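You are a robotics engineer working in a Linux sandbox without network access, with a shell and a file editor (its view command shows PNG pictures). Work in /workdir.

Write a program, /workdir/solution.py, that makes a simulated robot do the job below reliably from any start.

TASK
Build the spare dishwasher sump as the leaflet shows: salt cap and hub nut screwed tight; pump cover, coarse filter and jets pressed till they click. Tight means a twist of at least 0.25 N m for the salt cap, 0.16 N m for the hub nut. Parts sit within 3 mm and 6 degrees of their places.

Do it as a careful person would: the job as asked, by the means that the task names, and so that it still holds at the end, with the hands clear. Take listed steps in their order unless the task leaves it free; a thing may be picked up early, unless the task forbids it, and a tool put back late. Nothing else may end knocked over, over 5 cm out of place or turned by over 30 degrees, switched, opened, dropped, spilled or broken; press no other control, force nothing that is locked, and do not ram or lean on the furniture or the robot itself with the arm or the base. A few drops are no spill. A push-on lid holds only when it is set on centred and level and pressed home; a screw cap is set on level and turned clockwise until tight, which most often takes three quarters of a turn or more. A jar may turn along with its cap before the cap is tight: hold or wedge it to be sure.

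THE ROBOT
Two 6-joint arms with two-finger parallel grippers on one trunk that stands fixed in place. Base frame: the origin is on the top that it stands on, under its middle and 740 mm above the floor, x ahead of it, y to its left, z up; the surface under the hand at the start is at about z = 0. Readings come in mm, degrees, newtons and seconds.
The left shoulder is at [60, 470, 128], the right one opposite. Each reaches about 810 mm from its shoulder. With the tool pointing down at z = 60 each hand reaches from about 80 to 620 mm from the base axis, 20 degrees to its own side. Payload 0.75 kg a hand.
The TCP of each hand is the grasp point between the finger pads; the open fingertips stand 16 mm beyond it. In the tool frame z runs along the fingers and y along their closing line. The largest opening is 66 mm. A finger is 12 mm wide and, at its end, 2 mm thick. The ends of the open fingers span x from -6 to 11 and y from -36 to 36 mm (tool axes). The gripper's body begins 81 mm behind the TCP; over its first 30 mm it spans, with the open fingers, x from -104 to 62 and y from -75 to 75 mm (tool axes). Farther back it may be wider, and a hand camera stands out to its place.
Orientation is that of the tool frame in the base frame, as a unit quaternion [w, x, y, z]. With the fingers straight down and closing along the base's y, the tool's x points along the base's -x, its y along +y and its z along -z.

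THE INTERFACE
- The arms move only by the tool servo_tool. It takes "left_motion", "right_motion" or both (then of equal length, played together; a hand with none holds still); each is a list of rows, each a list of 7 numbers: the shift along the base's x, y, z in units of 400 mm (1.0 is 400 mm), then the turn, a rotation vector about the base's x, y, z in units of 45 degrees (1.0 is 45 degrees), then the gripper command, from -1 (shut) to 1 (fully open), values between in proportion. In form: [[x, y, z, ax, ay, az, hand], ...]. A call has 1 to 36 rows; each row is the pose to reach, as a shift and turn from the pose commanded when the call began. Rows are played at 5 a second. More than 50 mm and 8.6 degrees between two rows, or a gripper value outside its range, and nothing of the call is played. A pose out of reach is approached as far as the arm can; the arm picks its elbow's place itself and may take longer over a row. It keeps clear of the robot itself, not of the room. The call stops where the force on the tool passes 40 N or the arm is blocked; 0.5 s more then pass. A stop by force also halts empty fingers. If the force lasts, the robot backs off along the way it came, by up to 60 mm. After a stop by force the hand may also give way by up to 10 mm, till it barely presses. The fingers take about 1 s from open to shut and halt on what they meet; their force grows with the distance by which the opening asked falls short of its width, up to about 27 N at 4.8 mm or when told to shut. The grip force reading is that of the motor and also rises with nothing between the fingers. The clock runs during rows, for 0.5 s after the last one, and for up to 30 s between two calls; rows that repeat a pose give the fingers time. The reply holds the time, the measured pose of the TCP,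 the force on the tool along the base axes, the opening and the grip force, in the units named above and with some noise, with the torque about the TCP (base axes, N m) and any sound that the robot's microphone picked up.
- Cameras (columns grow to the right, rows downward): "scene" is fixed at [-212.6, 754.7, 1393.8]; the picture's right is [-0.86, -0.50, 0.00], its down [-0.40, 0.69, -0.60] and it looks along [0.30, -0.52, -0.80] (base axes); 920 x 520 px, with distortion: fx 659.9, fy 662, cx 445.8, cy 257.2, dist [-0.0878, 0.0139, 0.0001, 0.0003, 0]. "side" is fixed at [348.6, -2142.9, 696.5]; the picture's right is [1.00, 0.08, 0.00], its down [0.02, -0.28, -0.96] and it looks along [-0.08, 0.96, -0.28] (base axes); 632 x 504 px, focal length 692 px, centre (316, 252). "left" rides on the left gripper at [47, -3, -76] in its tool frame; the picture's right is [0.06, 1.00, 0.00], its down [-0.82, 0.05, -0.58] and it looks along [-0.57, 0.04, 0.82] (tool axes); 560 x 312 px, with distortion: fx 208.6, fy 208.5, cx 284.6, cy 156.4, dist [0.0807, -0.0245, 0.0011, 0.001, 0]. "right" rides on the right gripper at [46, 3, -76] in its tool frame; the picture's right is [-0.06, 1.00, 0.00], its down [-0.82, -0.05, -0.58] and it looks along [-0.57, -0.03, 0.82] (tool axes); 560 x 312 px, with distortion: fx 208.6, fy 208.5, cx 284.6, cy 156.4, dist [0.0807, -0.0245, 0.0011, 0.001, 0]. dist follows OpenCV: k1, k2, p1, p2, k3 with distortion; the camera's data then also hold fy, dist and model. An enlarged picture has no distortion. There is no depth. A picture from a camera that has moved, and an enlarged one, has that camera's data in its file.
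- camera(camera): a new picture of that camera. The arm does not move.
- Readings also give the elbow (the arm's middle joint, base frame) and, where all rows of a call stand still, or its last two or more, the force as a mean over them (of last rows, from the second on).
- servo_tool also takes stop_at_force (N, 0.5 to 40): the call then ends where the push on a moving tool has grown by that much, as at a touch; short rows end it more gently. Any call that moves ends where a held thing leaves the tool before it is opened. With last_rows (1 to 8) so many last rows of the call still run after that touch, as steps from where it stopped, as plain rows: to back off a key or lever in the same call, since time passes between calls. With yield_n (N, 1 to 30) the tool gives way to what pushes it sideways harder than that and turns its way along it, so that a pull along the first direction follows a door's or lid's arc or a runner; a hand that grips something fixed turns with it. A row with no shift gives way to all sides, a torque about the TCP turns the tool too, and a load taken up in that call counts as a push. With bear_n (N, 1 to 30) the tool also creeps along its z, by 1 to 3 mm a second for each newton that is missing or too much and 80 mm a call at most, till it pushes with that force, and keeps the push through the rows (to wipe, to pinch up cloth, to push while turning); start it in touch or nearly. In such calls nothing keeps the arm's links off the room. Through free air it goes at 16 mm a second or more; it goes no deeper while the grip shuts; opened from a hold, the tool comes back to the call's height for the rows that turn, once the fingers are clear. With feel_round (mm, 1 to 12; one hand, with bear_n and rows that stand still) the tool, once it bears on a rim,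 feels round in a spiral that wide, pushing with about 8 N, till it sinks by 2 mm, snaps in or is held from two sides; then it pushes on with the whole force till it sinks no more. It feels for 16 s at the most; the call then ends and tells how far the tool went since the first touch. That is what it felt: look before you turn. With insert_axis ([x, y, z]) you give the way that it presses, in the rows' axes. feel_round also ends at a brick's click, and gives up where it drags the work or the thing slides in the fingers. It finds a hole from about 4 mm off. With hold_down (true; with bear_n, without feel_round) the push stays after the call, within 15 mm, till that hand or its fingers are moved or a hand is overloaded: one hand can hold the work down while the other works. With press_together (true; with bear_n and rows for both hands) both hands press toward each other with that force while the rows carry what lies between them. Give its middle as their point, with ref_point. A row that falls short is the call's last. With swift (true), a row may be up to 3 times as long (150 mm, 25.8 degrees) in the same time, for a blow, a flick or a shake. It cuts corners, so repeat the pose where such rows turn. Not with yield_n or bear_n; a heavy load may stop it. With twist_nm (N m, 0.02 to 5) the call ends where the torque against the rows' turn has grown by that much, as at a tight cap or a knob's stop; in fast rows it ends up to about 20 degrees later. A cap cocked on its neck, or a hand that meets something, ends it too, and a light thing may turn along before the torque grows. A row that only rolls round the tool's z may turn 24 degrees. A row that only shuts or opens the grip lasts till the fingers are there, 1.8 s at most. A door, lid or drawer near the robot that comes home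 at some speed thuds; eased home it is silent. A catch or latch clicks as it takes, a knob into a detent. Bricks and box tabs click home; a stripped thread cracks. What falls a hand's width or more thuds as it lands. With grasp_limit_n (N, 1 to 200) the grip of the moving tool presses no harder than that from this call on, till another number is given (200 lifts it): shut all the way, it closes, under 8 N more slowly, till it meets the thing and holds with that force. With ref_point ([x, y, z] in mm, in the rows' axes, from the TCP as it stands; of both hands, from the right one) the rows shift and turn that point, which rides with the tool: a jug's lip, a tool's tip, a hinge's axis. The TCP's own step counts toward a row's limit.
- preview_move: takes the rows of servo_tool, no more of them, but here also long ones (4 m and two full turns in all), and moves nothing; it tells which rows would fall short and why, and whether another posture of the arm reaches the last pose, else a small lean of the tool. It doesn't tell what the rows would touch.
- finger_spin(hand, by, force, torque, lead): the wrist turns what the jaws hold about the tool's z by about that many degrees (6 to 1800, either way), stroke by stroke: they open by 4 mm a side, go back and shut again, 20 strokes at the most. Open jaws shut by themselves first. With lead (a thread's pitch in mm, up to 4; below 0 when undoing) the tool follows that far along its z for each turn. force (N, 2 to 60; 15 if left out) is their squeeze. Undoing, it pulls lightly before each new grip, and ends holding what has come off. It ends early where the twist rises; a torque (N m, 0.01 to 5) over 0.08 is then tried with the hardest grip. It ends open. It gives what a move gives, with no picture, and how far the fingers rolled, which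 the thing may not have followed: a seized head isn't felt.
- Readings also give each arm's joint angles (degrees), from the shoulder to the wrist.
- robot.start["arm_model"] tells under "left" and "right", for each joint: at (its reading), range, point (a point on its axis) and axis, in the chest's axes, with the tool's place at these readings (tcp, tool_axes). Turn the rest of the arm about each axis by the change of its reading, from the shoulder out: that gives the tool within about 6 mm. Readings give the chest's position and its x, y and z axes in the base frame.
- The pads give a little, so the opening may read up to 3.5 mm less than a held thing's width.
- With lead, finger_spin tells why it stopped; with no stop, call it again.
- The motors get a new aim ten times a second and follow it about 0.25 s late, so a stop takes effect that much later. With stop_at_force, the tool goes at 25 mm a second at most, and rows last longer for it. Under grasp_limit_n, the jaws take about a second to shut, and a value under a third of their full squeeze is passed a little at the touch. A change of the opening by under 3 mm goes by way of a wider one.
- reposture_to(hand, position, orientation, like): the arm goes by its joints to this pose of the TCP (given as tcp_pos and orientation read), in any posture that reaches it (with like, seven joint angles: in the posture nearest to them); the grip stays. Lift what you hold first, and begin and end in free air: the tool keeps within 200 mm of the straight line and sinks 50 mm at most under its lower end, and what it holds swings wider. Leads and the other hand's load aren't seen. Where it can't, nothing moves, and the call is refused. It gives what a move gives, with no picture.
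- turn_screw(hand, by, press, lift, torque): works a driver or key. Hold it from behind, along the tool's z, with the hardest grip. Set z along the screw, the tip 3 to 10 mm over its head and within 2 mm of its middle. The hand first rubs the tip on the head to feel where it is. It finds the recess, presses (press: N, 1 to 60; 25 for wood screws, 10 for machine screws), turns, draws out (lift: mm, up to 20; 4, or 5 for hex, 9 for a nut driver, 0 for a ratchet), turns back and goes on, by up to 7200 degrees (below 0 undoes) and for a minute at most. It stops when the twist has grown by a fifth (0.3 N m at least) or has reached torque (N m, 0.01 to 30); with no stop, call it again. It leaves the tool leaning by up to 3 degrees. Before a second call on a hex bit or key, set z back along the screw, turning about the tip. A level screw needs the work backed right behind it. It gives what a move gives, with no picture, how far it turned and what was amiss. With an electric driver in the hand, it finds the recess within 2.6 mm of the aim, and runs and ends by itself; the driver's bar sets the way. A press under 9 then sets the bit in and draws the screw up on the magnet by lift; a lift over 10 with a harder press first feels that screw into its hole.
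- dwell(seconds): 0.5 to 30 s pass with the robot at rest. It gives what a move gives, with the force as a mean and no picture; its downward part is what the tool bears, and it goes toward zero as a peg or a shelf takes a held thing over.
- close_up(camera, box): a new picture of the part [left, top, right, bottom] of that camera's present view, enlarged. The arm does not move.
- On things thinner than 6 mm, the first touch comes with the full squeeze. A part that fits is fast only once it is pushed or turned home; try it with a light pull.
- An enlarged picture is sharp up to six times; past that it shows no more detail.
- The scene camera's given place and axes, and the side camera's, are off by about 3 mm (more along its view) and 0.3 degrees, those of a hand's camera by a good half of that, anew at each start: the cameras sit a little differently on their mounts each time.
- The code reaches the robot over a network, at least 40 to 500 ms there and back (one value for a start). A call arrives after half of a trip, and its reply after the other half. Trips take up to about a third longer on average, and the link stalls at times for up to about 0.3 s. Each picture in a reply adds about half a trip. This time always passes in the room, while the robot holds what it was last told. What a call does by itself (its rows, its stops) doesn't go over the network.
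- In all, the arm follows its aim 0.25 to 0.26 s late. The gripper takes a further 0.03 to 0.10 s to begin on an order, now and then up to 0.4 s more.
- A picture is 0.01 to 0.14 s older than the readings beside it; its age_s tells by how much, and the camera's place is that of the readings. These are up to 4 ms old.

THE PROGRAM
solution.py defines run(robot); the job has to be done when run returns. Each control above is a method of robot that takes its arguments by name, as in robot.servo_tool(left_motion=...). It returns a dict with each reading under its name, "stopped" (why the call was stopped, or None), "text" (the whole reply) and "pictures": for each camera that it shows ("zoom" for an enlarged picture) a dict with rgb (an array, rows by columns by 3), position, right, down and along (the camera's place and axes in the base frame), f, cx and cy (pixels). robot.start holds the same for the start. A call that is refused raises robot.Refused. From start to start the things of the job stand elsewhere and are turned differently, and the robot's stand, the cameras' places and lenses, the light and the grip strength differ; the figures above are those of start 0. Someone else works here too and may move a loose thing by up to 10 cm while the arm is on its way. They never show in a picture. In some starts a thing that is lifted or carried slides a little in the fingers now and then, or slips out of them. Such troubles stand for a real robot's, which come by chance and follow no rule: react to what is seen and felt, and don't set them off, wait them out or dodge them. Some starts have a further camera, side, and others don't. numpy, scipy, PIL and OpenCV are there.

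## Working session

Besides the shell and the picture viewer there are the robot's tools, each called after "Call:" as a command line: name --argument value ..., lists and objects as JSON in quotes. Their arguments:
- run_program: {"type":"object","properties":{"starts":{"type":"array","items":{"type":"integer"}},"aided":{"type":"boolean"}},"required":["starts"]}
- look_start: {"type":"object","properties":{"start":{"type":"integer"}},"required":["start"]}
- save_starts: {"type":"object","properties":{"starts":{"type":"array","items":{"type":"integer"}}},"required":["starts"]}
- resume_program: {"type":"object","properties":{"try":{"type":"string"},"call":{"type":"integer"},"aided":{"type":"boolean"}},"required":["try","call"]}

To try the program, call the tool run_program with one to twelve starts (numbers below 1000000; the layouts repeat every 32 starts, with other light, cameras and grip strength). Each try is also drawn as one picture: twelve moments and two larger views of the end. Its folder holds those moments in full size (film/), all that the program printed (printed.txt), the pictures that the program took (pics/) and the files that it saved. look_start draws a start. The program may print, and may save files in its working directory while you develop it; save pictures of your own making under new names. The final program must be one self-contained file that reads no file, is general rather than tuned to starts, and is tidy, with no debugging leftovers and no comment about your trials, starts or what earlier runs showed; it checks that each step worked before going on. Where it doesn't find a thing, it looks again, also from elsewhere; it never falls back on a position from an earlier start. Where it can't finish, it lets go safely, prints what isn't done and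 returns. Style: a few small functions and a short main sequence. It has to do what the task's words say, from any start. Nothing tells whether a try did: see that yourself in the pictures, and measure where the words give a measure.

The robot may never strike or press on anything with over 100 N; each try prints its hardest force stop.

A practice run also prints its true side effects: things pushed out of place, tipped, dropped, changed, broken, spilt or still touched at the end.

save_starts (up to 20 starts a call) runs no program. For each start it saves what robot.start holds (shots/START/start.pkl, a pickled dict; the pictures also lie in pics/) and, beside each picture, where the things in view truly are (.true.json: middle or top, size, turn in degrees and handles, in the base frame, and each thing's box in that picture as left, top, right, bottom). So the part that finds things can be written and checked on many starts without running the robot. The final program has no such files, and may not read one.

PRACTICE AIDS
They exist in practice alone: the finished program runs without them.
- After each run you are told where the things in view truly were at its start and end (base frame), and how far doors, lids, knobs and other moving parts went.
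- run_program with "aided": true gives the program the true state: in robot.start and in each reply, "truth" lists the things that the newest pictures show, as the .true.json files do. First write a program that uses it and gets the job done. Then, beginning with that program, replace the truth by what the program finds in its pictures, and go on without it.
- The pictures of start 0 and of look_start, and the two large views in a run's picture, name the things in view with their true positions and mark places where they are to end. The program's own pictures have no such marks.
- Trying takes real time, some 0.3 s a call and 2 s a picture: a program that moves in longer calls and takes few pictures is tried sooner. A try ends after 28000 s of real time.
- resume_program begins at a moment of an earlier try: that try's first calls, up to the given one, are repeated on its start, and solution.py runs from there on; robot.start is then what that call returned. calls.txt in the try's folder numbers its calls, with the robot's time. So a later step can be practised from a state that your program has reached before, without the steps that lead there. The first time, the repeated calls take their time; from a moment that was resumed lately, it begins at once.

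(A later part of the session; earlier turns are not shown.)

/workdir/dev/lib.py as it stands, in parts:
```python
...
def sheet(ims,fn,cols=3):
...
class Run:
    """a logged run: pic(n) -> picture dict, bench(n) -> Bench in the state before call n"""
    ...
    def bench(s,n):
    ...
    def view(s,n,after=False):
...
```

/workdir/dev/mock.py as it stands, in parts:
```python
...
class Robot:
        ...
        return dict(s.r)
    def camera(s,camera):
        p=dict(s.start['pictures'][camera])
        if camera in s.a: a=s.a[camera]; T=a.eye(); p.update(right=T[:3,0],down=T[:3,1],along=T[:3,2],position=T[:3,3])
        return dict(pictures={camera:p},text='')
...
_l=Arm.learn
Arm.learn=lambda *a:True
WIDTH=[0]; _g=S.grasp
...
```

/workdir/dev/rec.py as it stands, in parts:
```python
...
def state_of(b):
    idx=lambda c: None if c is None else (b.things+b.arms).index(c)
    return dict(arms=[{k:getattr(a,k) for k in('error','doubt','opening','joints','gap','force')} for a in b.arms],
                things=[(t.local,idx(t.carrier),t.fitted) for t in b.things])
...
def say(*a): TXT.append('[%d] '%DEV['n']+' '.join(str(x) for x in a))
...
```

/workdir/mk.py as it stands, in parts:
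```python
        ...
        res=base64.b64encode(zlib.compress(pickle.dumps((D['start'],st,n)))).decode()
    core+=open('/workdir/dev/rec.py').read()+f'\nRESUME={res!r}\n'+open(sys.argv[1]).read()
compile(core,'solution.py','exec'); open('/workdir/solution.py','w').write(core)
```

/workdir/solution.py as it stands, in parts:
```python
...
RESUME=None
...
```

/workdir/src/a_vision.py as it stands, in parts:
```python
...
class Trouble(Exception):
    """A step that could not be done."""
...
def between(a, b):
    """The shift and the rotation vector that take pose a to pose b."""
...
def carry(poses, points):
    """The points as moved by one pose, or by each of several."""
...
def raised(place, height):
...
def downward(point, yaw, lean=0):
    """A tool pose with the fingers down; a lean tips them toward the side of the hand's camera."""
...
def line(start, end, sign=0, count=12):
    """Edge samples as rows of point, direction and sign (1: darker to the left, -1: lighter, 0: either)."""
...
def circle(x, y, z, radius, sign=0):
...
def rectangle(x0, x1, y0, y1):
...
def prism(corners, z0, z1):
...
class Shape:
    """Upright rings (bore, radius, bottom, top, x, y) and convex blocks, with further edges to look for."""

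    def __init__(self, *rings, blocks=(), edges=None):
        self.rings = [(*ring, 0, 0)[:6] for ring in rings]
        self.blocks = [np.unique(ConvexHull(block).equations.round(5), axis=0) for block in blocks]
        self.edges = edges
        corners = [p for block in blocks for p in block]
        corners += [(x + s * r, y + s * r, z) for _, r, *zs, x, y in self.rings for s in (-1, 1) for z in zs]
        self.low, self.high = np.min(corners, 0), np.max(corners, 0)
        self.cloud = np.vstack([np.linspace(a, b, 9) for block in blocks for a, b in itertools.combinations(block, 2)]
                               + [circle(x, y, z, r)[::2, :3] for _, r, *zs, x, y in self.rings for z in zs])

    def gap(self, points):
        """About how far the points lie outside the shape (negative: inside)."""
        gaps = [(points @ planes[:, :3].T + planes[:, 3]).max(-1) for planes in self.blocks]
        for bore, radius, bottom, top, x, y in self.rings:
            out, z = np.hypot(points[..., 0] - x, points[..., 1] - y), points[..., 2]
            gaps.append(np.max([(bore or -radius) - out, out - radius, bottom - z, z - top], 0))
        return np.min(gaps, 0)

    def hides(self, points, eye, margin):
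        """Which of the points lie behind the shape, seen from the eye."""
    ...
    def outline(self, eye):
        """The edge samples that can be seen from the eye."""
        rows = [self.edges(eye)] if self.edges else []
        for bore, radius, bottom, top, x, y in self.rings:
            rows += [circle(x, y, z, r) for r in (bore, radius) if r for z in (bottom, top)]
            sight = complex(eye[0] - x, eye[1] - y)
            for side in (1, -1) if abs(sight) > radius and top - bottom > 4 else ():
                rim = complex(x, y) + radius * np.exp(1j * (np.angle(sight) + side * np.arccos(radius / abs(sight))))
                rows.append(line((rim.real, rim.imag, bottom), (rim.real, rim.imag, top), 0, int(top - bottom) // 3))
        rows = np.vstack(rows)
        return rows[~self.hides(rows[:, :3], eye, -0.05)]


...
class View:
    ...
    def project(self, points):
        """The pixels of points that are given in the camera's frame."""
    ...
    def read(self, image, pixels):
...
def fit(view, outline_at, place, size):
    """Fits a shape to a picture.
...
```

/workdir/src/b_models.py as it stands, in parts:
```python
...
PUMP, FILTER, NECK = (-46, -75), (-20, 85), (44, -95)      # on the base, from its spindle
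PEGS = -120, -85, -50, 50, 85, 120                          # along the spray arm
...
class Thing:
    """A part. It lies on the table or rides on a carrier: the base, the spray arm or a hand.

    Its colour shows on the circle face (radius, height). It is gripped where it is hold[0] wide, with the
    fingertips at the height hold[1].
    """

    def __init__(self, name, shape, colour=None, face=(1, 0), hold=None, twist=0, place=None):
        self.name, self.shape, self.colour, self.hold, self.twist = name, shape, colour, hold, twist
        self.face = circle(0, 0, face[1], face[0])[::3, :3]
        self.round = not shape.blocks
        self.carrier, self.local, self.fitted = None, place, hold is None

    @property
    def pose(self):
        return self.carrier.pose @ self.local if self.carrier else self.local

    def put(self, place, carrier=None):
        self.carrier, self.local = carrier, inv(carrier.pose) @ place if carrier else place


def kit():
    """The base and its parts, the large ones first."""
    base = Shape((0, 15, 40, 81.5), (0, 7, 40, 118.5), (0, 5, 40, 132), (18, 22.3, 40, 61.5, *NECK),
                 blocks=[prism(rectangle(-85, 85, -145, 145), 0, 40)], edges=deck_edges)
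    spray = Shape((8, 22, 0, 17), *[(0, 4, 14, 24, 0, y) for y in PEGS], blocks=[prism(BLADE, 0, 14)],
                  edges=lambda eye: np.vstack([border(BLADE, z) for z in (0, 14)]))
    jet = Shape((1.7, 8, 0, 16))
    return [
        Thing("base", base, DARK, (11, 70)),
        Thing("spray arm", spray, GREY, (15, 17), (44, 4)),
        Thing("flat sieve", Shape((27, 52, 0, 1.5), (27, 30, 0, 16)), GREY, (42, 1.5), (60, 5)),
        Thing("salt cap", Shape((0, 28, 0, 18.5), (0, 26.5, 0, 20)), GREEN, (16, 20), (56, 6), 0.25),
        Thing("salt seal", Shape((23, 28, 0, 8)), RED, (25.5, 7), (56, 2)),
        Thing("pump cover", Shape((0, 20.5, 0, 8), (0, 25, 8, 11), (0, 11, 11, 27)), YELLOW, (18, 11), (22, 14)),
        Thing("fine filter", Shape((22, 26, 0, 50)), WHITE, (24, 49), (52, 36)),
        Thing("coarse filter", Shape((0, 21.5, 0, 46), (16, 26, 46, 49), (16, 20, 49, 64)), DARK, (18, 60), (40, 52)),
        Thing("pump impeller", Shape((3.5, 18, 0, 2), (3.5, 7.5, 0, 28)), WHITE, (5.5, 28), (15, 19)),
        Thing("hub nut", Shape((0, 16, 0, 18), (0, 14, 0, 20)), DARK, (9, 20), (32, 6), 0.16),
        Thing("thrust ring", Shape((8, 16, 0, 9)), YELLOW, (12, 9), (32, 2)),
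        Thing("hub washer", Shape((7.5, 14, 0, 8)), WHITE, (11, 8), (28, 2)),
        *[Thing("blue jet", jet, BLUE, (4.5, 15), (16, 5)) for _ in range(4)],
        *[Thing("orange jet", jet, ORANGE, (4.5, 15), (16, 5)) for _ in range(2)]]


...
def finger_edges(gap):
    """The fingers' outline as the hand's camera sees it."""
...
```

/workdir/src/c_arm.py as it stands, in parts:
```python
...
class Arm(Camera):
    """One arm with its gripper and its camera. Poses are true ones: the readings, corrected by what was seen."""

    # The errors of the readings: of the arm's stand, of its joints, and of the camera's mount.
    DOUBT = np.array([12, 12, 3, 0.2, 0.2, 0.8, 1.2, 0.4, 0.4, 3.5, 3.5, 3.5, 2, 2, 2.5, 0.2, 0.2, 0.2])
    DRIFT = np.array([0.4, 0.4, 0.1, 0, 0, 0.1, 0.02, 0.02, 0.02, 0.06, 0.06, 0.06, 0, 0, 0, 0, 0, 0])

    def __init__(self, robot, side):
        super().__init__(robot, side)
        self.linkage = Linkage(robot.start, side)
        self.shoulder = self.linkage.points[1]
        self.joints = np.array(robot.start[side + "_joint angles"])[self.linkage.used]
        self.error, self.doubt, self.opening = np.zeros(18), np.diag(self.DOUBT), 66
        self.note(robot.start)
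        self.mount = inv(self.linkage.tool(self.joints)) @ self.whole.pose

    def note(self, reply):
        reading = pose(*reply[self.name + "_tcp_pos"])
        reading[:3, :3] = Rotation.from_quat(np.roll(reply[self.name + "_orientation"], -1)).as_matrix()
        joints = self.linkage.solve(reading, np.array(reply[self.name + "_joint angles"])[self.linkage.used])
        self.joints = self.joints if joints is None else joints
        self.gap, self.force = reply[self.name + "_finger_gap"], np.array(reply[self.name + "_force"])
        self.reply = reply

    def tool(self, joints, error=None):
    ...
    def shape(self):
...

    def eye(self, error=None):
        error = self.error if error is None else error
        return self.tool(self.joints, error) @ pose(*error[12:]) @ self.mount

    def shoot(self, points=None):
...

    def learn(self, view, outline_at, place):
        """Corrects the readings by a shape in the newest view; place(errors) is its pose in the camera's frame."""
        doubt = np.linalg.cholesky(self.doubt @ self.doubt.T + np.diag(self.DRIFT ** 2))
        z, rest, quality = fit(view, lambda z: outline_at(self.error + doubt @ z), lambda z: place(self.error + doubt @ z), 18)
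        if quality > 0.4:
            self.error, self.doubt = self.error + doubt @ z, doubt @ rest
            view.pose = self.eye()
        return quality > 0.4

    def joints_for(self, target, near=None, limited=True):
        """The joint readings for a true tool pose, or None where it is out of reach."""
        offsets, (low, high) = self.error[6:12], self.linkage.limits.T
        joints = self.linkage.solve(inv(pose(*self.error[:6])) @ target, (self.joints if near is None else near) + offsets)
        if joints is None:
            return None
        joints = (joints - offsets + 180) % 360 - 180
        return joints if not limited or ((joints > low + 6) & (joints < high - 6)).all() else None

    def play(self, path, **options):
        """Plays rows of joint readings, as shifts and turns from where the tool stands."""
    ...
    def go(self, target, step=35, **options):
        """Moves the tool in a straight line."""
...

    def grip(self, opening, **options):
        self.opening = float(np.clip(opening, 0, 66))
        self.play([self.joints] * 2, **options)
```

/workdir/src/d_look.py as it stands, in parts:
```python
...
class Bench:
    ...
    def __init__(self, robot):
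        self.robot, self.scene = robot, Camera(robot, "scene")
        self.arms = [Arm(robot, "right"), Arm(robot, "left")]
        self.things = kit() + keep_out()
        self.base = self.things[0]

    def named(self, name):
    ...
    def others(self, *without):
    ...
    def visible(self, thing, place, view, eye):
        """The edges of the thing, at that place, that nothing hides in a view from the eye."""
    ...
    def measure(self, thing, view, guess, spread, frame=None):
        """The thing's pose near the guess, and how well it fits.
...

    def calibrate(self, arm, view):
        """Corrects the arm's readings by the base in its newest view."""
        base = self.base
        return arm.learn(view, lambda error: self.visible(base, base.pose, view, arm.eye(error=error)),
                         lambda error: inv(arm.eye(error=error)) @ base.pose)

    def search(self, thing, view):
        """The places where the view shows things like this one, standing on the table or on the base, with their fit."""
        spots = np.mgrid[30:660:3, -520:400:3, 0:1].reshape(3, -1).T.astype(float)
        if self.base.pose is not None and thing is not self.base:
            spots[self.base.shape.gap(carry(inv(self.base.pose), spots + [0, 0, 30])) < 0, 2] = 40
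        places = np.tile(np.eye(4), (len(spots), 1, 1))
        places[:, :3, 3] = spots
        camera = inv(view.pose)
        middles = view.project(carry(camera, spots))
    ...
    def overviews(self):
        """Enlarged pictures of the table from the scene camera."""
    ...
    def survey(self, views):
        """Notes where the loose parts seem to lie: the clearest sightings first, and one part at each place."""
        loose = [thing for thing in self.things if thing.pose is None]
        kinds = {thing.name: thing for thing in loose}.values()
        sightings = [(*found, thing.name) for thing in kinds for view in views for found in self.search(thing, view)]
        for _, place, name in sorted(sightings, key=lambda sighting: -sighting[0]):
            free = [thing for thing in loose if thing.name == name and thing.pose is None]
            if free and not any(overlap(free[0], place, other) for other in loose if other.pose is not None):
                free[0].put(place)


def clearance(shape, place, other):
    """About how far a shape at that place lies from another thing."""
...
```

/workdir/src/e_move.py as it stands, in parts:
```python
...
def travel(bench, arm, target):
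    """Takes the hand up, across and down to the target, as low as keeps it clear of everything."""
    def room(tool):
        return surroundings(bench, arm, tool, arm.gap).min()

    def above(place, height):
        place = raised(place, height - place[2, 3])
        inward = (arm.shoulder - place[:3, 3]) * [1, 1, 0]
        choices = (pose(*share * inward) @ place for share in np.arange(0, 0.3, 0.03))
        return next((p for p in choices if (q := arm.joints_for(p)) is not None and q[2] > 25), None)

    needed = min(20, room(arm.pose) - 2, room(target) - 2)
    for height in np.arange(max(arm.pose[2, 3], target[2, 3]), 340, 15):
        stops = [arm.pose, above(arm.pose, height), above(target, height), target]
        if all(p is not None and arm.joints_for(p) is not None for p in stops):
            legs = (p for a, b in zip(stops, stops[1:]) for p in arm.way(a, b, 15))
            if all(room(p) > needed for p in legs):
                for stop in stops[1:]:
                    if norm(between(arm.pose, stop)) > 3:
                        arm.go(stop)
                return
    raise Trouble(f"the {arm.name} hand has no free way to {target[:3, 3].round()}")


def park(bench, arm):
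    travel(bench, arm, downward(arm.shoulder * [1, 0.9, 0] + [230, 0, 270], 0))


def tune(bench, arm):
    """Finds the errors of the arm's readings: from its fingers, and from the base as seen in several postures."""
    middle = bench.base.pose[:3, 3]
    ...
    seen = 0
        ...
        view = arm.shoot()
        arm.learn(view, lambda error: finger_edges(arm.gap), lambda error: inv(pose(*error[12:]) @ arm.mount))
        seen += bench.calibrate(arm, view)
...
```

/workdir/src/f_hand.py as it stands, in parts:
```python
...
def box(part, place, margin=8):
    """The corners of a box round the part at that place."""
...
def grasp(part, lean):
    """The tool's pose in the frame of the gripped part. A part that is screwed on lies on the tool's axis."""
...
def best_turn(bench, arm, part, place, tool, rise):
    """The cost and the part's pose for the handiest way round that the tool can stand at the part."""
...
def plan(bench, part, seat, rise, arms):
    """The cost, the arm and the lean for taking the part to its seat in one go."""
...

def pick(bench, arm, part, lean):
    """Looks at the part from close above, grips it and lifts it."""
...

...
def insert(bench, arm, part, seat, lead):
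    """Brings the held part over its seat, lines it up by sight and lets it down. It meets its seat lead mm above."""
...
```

View /workdir/tmp/a.png

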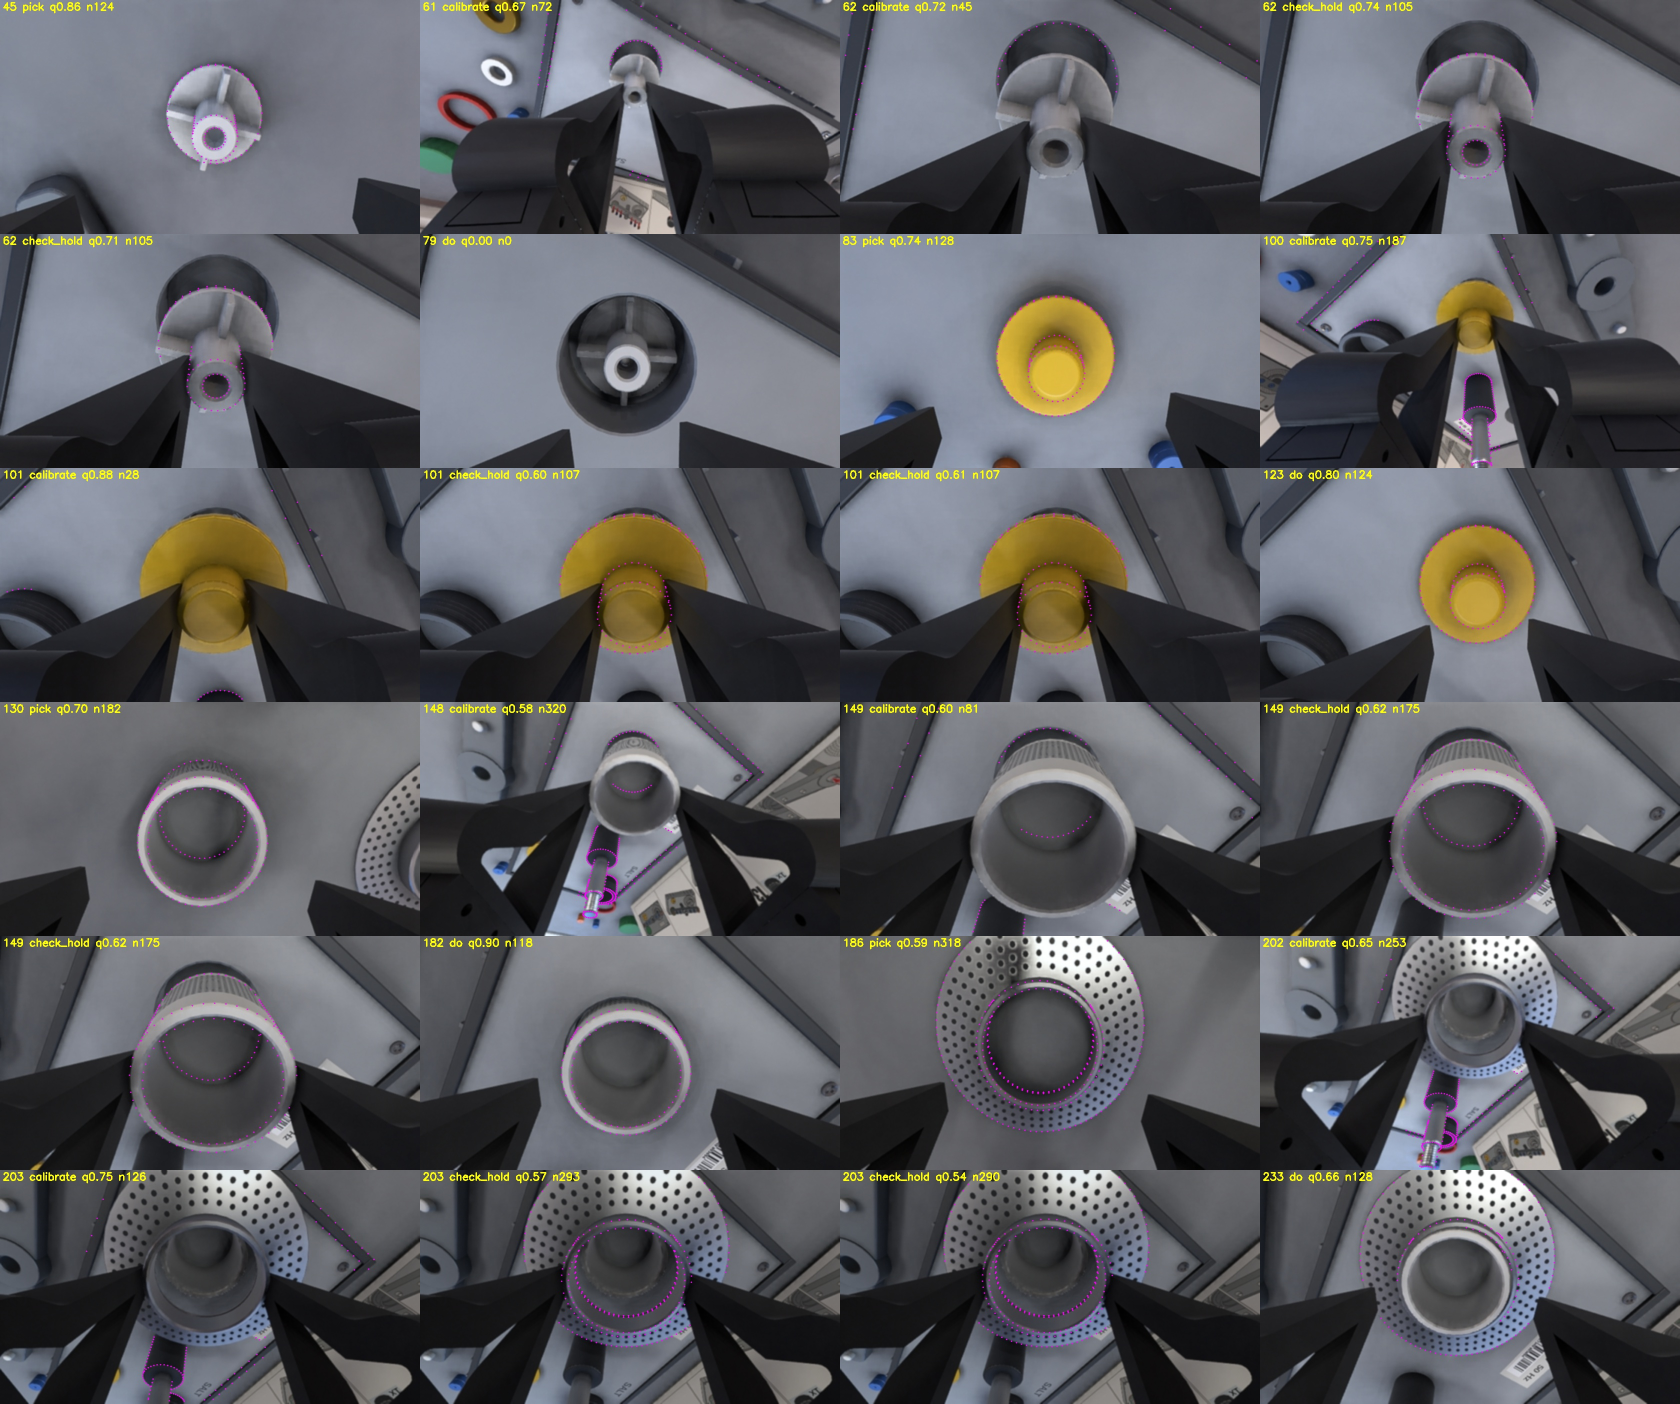

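```bash
cd /workdir
cat > tmp/fg.py <<'E'
import sys; sys.path.insert(0,'/workdir/dev')
from lib import *
R=Run('014'); print({k:v for k,v in R.log[112]['r'].items() if not k.startswith(('left','right','chest','text'))})
def fingers2(gap):
    sections = (16, -2.2, 8, 2), (-24, -9, 24, 17), (-76, -31, 34, 28)
    blocks=[[(x, side * (gap / 2 + y), z) for z, *xs, thick in sections for x in xs for y in (0, thick)] for side in (-1, 1)]
    blocks+=[prism(rectangle(-32,30,side*(gap/2+10),side*(gap/2+Y)),-76,Z) for side in(-1,1)]
    return Shape(blocks=blocks)
Y,Z=48,-38
ims=[]
for n in(61,100,148,202,12,28):
    if n not in R.files: n=min((m for m in R.files if R.log[m]['name']=='camera'),key=lambda m:abs(m-n))
    b,a,v=R.view(n); T=inv(a.pose)@v.pose
    u,w=np.meshgrid(np.arange(0,560,6),np.arange(0,312,6)); P=np.c_[(u.ravel()-284)/208.6,(w.ravel()-156)/208.6,np.ones(u.size)]*200
    h=fingers2(a.gap).hides(carry(T,P),T[:3,3],1.5); px=v.project(P)[h]
    im=cv2.resize((255*(np.clip(v.rgb[...,::-1],0,255)/255)**.6).astype(np.uint8),None,fx=1.5,fy=1.5)
    for p in px*1.5: cv2.circle(im,(int(p.real),int(p.imag)),1,(255,0,255),-1)
    ims.append(im)
sheet(ims,'tmp/a.png',2)
E
python tmp/fg.py
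```

```text
{'stopped': None, 'clock': 201.9, 'heard': 'snap'}
```

View /workdir/tmp/a.png

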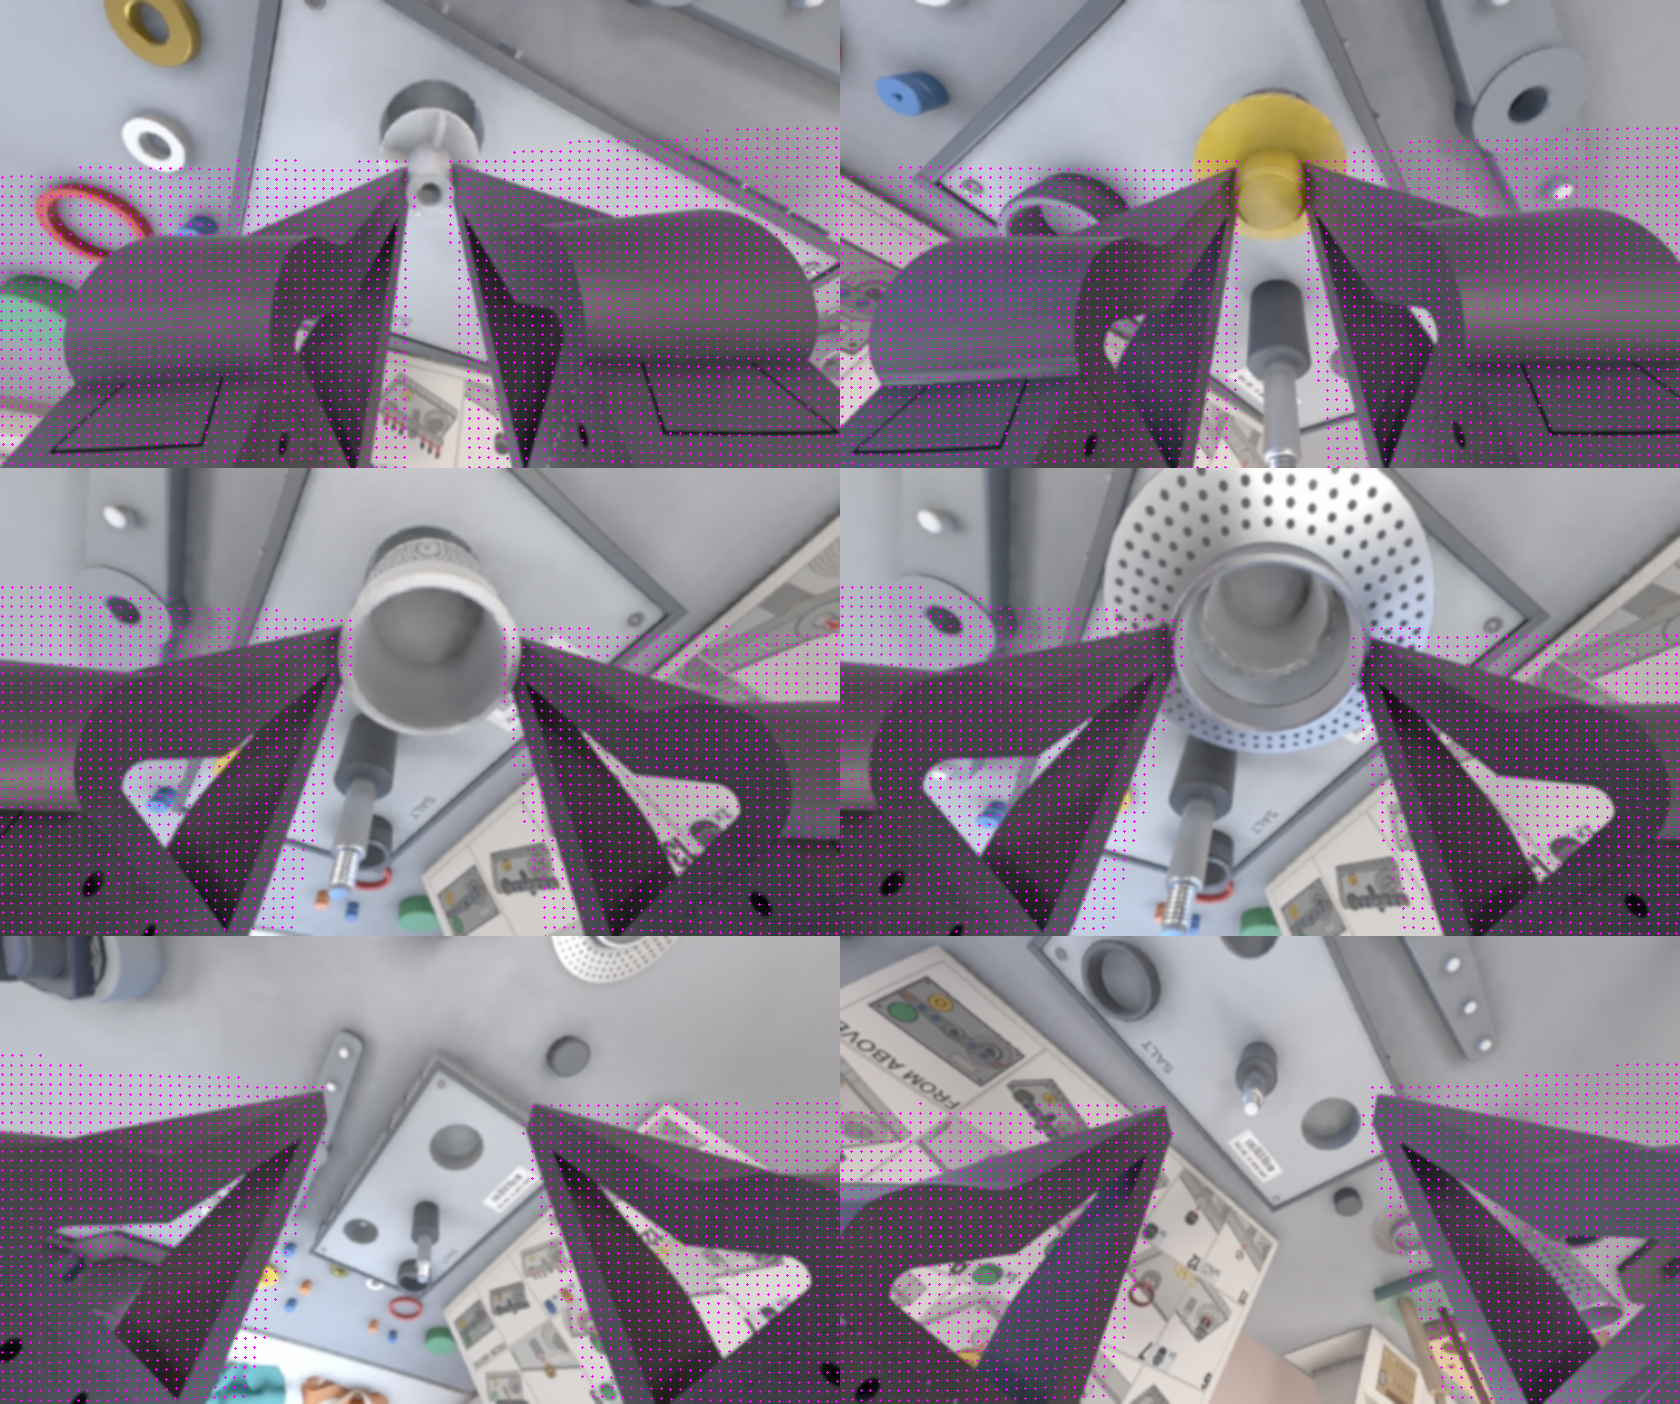

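```bash
cd /workdir && python - <<'E'
def sub(p,*pairs):
    s=open(p).read()
    for a,b in pairs:
        assert a in s,(p,a); s=s.replace(a,b)
    open(p,'w').write(s)
def cut(p,a,b,new):
    s=open(p).read(); i=s.index(a); j=s.index(b,i) if b else len(s); open(p,'w').write(s[:i]+new+s[j:])
open('/workdir/dev/ed.py','w').write('''def sub(p,*pairs):
    p='/workdir/src/'+p; s=open(p).read()
    for a,b in pairs:
        assert a in s,(p,a); s=s.replace(a,b)
    open(p,'w').write(s)
def cut(p,a,b,new):
    p='/workdir/src/'+p; s=open(p).read(); i=s.index(a); j=s.index(b,i) if b else len(s); open(p,'w').write(s[:i]+new+s[j:])
''')
E
python - <<'E'
import sys; sys.path.insert(0,'/workdir/dev')
from ed import *
sub('a_vision.py',
 ('''with further edges to look for."""

    def __init__(self, *rings, blocks=(), edges=None):''','''less holes (x, y, radius)."""

    def __init__(self, *rings, blocks=(), holes=(), edges=None):'''),
 ('self.edges = edges\n','self.holes, self.edges = holes, edges\n'),
 ('''        return np.min(gaps, 0)
''','''        return np.max([np.min(gaps, 0), *(r - np.hypot(points[..., 0] - x, points[..., 1] - y) for x, y, r in self.holes)], 0)
'''),
 ('rows += [circle(x, y, z, r) for r in (bore, radius) if r for z in (bottom, top)]','rows += [circle(x, y, z, r) for r in (bore, radius) if r for z in (bottom, top - (0.6 if r == bore else 0.3))]'))
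sub('b_models.py',
 ('''(0, 15, 40, 81.5), (0, 7, 40, 118.5), (0, 5, 40, 132), (18, 22.3, 40, 61.5, *NECK),
                 blocks=[prism(rectangle(-85, 85, -145, 145), 0, 40)], edges=deck_edges)''','''(0, 15, 40, 81.8), (0, 7, 40, 118.8), (0, 5, 40, 131.8), (18, 22.3, 40, 61.8, *NECK), edges=deck_edges,
                 blocks=[prism(rectangle(-85, 85, -145, 145), 0, 40)], holes=[(*PUMP, 21.5), (*FILTER, 26.8)])'''),
 ('Shape((0, 28, 0, 18.5), (0, 26.5, 0, 20))','Shape((0, 28, 0, 18.7), (0, 26.4, 0, 20.3))'),
 ('(0, 25, 8, 11), (0, 11, 11, 27))','(0, 25, 8, 11.2), (0, 11, 11, 25.6), (0, 9.2, 11, 27.3))'),
 ('Shape((22, 26, 0, 50))','Shape((22.3, 26, 3, 50), (0, 26, 0, 3.6))'),
 ('Shape((0, 16, 0, 18), (0, 14, 0, 20))','Shape((0, 16, 0, 18.2), (0, 13.9, 0, 20.3))'),
 ('Shape((8, 16, 0, 9))','Shape((7.6, 16, 0, 9))'),('Shape((1.7, 8, 0, 16))','Shape((1.4, 8, 0, 16))'),('Shape((23, 28, 0, 8))','Shape((22.8, 28, 0, 8))'),
 ('''    sections = (16, -2.2, 8, 2), (-24, -9, 24, 17), (-76, -31, 34, 28)
    return Shape(blocks=[[(x, side * (gap / 2 + y), z) for z, *xs, thick in sections for x in xs for y in (0, thick)]
                         for side in (-1, 1)])''','''    blade = (16, -2.2, 8, 2), (-24, -9, 20, 16), (-76, -31, 32, 28)
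    slide = (-49, -20, 28, 42), (-76, -31, 32, 46)
    return Shape(blocks=[[(x, side * (gap / 2 + y), z) for z, *xs, thick in sections for x in xs for y in (0, thick)]
                         for side in (-1, 1) for sections in (blade, slide)])'''))
sub('c_arm.py',
 ('DRIFT = np.array([0.4, 0.4, 0.1, 0, 0, 0.1, 0.02,','DRIFT = np.array([0.1, 0.1, 0.1, 0, 0, 0, 0.02,'),
 ('''np.diag(self.DOUBT), 66
''','''np.diag(self.DOUBT), 66
        self.heard, self.drags = "", [4]
'''),
 ('''        self.reply = reply
''','''        self.reply, self.heard = reply, self.heard + str(reply.get("heard") or "")
'''),
 ('''    def eye(self, error=None):''','''    @property
    def push(self):
        """How hard the tool bears down, beyond what friction reads as while it sinks freely."""
        return self.force[2] - np.percentile(self.drags[-8:], 65)

    def eye(self, error=None):'''))
cut('c_arm.py','    def learn(','    def joints_for','''    def learn(self, view, outline_at, place, more=0):
        """Corrects the readings by a shape in the newest view, whose pose has so many more unknowns; returns those.

        place(errors, unknowns) is the shape's pose in the camera's frame, and outline_at(...) its visible edges.
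        """
        doubt = np.linalg.cholesky(self.doubt @ self.doubt.T + np.diag(self.DRIFT ** 2))
        z, rest, quality = fit(view, lambda z: outline_at(self.error + doubt @ z[:18], z[18:]),
                               lambda z: place(self.error + doubt @ z[:18], z[18:]), 18 + more)
        if quality < 0.4:
            return None
        self.error, self.doubt = self.error + doubt @ z[:18], doubt @ rest[:18, :18]
        view.pose = self.eye()
        return z[18:]

''')
cut('c_arm.py','    def go(','    def grip','''    def go(self, target, step=35):
        """Moves the tool in a straight line."""
        start, path = self.pose, [self.joints]
        way = self.way(start, target, step)
        for waypoint in way[:30]:
            joints = self.joints_for(waypoint, path[-1], limited=False)
            path.append(path[-1] if joints is None else joints)
        self.play(path[1:] + path[-1:])
        if self.reply["stopped"] or "out of reach" in self.reply["text"]:
            raise Trouble(f"the {self.name} hand was stopped on its way to {target[:3, 3].round()}")
        if (start - self.pose)[2, 3] > 2:
            self.drags.append(self.force[2])
        if len(way) > 30:
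            self.go(target, step)

''')
cut('d_look.py','    def calibrate','    def search','''    def calibrate(self, arm, view, slide=0.0):
        """Corrects the arm's readings by the base in its newest view, and the base's pose if it may have slid that far."""
        def base_at(z):
            return self.base.pose @ pose(*z[:2] * slide, rz=z[2] * slide / 3)

        z = arm.learn(view, lambda error, z: self.visible(self.base, base_at(z), view, arm.eye(error)),
                      lambda error, z: inv(arm.eye(error)) @ base_at(z), 3)
        if z is not None:
            self.base.put(base_at(z))
        return z is not None

''')
sub('d_look.py',('''            if free and not any(overlap''','''            if free and all(norm((place - wrong)[:3, 3]) > 5 for wrong in self.wrong) and not any(overlap'''),
 ('''        self.base = self.things[0]
''','''        self.base, self.wrong = self.things[0], []
'''),
 ('for other in loose if other.pose is not None):','for other in self.others(*self.arms, self.base)):'))
sub('e_move.py',('lambda error: finger_edges(arm.gap), lambda error: inv(','lambda *_: finger_edges(arm.gap), lambda error, _: inv('),
 ('needed = min(20,','needed = min(26,'),
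 ('''def park(bench, arm):
    travel(bench, arm, downward(arm.shoulder * [1, 0.9, 0] + [230, 0, 270], 0))
''','''def park(bench, *arms):
    for arm in arms:
        rest = downward(arm.shoulder * [1, 0.9, 0] + [230, 0, 270], 0)
        if norm(between(arm.pose, rest)) > 25:
            travel(bench, arm, rest)


def lower(arm, target, lead, force=4.5):
    """Lets the tool down to the target in small steps, until it is there, bears that force or hears a snap.

    It is lined up until it is lead mm above the target, and then left to follow what guides it.
    """
    arm.heard = ""
    for call in range(70):
        height = (arm.pose - target)[2, 3]
        if height < 0.6 or "snap" in arm.heard:
            break
        lined_up = norm(between(arm.pose, target) * [1, 1, 0, 0.5, 0.5, 0.3]) < 0.6 or call > 16
        if height > lead:
            arm.go(raised(target, max(0, height - np.clip(height - lead - 4, 2.5 if lined_up else 0, 9))))
        else:
            arm.go(raised(arm.pose, -min(3, height)))
        if arm.push > force and height - (arm.pose - target)[2, 3] < 1.5:
            break
'''))
cut('f_hand.py','def pick(',None,'''def holds(arm, part):
    return abs(arm.gap - part.hold[0] + 1.3) < 2.5


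def pick(bench, arm, part, lean):
    """Looks at the part from close above, grips it and lifts it."""
    tool = grasp(part, lean)
    part.put(best_turn(bench, arm, part, part.pose, tool, 60)[1])
    park(bench, *(other for other in bench.arms if other is not arm))
    arm.grip(66)
    travel(bench, arm, raised(part.pose @ tool, 55))
    view = arm.shoot(box(part, part.pose, 16))
    place, quality = bench.measure(part, view, part.pose, (4, 4, 0.5, 0, 0, 0 if part.round else 2))
    if quality < 0.4:
        bench.wrong.append(part.pose)
        raise Trouble(f"the {part.name} is not where it was")
    part.put(raised(place, (part.pose - place)[2, 3]))
    arm.grip(part.hold[0] + 14)
    arm.go(raised(part.pose @ tool, part.shape.high[2] - part.hold[1] + 15))
    lower(arm, part.pose @ tool, part.shape.high[2] - part.hold[1] - 4)
    if (arm.pose - part.pose @ tool)[2, 3] < 3:
        arm.grip(0)
    if not holds(arm, part):
        raise Trouble(f"the {part.name} is not in the fingers")
    part.put(part.pose, arm)
    part.local[1, 3] = 0
    arm.go(raised(arm.pose, 35))


def check_hold(bench, arm, part, view):
    """Measures how the part lies in the fingers, where it may have slid."""
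    if not holds(arm, part):
        raise Trouble(f"the {part.name} has slipped out")
    fits = [bench.measure(part, view, part.pose, spread, arm.pose) for spread in ((1.5, 0.4, 1, 0.4, 1, 0.4), (4, 0.5, 4, 0.5, 6, 1))]
    place, quality = fits[1] if fits[1][1] > fits[0][1] + 0.07 else fits[0]
    say('hold', part.name, between(part.local, inv(arm.pose) @ place), [round(float(f[1]), 2) for f in fits])
    part.put(place, arm)


def look_at_seat(bench, arm, part, step):
    """Brings the hand's readings, the base, the spray arm and the held part up to date."""
    view = arm.shoot()
    if not bench.calibrate(arm, view, 1.5):
        raise Trouble("the base is not where it was")
    if step.carrier is not bench.base:
        check_spray_arm(bench, view, 3)
    view = arm.shoot(np.vstack([box(part, part.pose), box(part, raised(step.seat, step.lead))]))
    if step.carrier is bench.base:
        bench.calibrate(arm, view, 0.3)
    else:
        check_spray_arm(bench, view, 0.5)
    check_hold(bench, arm, part, view)


def check_spray_arm(bench, view, turn):
    spray = bench.named("spray arm")[0]
    place, quality = bench.measure(spray, view, spray.pose, (0.5, 0.5, 0.5, 0.2, 0.2, turn))
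    say('spray', between(spray.pose, place), quality)
    if quality > 0.35:
        spray.put(place, bench.base)


def insert(bench, arm, part, step):
    """Brings the held part over its seat, lines it up by sight and lets it down until it bears on something."""
    turn = inv(step.seat) @ best_turn(bench, arm, part, step.seat, inv(part.local), step.lead + 20)[1]
    travel(bench, arm, raised(step.seat @ turn @ inv(part.local), step.lead + 22))
    look_at_seat(bench, arm, part, step)
    target = step.seat @ turn @ inv(part.local)
    lower(arm, raised(target, -6), step.lead + 6)
    if step.clicks and "snap" not in arm.heard and (arm.pose - target)[2, 3] < 5:
        lower(arm, raised(target, -6), 99, 22)
    say('seated', part.name, between(target, arm.pose), arm.push, arm.heard)


def let_go(arm, part):
    """Eases off without pulling, opens the fingers and draws them up."""
    for _ in range(10):
        if arm.push > 6:
            arm.go(raised(arm.pose, 2))
    arm.grip(part.hold[0] + 9)
    arm.go(raised(arm.pose, 50), 10)


def screw(bench, arm, part):
    for _ in range(4):
        arm.note(bench.robot.finger_spin(hand=arm.name, by=360, force=20, torque=1.4 * part.twist, lead=2))
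        say('spin', (inv(bench.base.pose) @ arm.pose)[:3, 3], arm.force, [l for l in arm.reply['text'].split('\\n') if not l.startswith(('left','right_','chest','clock'))])
        if 'tight' in arm.reply['text'] or 'twist' in arm.reply['text']: break


def set_down(bench, arm, part):
    """Stands the held part on the freest spot of the table that both hands reach."""
    spots = [pose(x, y) for x in range(130, 260, 20) for y in range(-40, 41, 20)]
    spot = max(spots, key=lambda p: min(clearance(part.shape, p, other) for other in bench.others(part, *bench.arms)))
    spot = best_turn(bench, arm, part, spot, inv(part.local), 30)[1]
    travel(bench, arm, raised(spot @ inv(part.local), 25))
    lower(arm, raised(spot @ inv(part.local), -10), 30)
    part.put(raised(part.pose, -part.pose[2, 3]))
    let_go(arm, part)


class Step:
    """A part's seat on its carrier. On its way down the part first meets something lead mm above it."""

    def __init__(self, part, carrier, place, lead, clicks=False):
        self.part, self.carrier, self.place, self.lead, self.clicks = part, carrier, pose(*place), lead, clicks

    @property
    def seat(self):
        return self.carrier.pose @ self.place


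def leaflet(bench):
    """The steps in their order."""
    base, spray = bench.base, bench.named("spray arm")[0]
    steps = [Step(bench.named(name)[0], base, *rest) for name, *rest in (
        ("pump impeller", (*PUMP, 10), 20), ("pump cover", (*PUMP, 32), 8, True), ("fine filter", (*FILTER, 10), 30),
        ("flat sieve", (*FILTER, 40), 20), ("coarse filter", (*FILTER, 14), 46, True), ("salt seal", (*NECK, 40), 22),
        ("salt cap", (*NECK, 48), 14), ("thrust ring", (0, 0, 82), 50), ("spray arm", (0, 0, 91), 41),
        ("hub washer", (0, 0, 108), 24), ("hub nut", (0, 0, 116), 16))]
    orange, blue = bench.named("orange jet"), bench.named("blue jet")
    return steps + [Step(jet, spray, (0, y, 14), 10, True) for jet, y in zip([orange[0], *blue, orange[1]], PEGS)]
''')
E
cat > tests/t2.py <<'E'
def prepare(b):
    park(b,*b.arms)
    views=b.overviews()
    b.base.put(max((f for v in views for f in b.search(b.base,v)),key=lambda f:f[0])[1])
    b.survey(views)
    for a in b.arms[::-1]: tune(b,a); say(a.error); park(b,a)
def do(b,step):
    part=step.part
    cost,arm,lean=plan(b,part,step.seat,step.lead+22,b.arms)
    if cost==np.inf:
        cost,arm,lean=plan(b,part,pose(200,0),30,b.arms); say('RELAY',cost,arm.name,lean); pick(b,arm,part,lean); set_down(b,arm,part)
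        cost,arm,lean=plan(b,part,step.seat,step.lead+22,b.arms)
    say('PLAN',part.name,cost,arm.name,lean)
    pick(b,arm,part,lean); say('gap',arm.gap)
    insert(b,arm,part,step)
    if part.twist: screw(b,arm,part)
    yaw=between(step.seat,part.pose)[5]; part.put(step.seat@pose(rz=0 if part.round else round(yaw/180)*180),step.carrier); let_go(arm,part); part.fitted=True
    v=arm.shoot(box(part,step.seat)); P,q=b.measure(part,v,part.pose,(1,1,3,2,2,0 if part.round else 2)); say('check',between(part.pose,P),q,arm.heard)
def test(b):
    if not RESUME: prepare(b)
    say('READY')
    for step in leaflet(b):
        if not step.part.fitted: do(b,step)
    park(b,*b.arms)
E
python - <<'E'
p='/workdir/dev/mock.py'; s=open(p).read()
s=s.replace("Arm.learn=lambda *a:True","Arm.learn=lambda *a:np.zeros(3)").replace("    def camera(s,camera):","    def finger_spin(s,**kw): return dict(s.r,text='twist')\n    def camera(s,camera):")
open(p,'w').write(s)
p='/workdir/dev/rec.py'; s=open(p).read()
s=s.replace("('error','doubt','opening','joints','gap','force')} for a","('error','doubt','opening','joints','gap','force','heard')}|{'drags':a.drags[-8:]} for a")
open(p,'w').write(s)
E
python mk.py tests/t2.py && time python dev/mock.py 12 >/dev/null; grep -E 'PLAN|RELAY' tmp/mock/say.txt; tail -8 tmp/mock/say.txt
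```

```text
  File "/workdir/solution.py", line 722, in plan
    cost = best_turn(bench, arm, part, part.pose, grasp(part, lean), 60)[0]
           ~~~~~~~~~^^^^^^^^^^^^^^^^^^^^^^^^^^^^^^^^^^^^^^^^^^^^^^^^^^^^
  File "/workdir/solution.py", line 712, in best_turn
    turned = [place @ pose(rz=yaw) for yaw in range(0, 360, 15 if part.round else 180)]
              ~~~~~~^~~~~~~~~~~~~~
ValueError: matmul: Input operand 0 does not have enough dimensions (has 0, gufunc core with signature (n?,k),(k,m?)->(n?,m?) requires 1)

real	0m2.096s
user	0m2.142s
sys	0m0.096s
```

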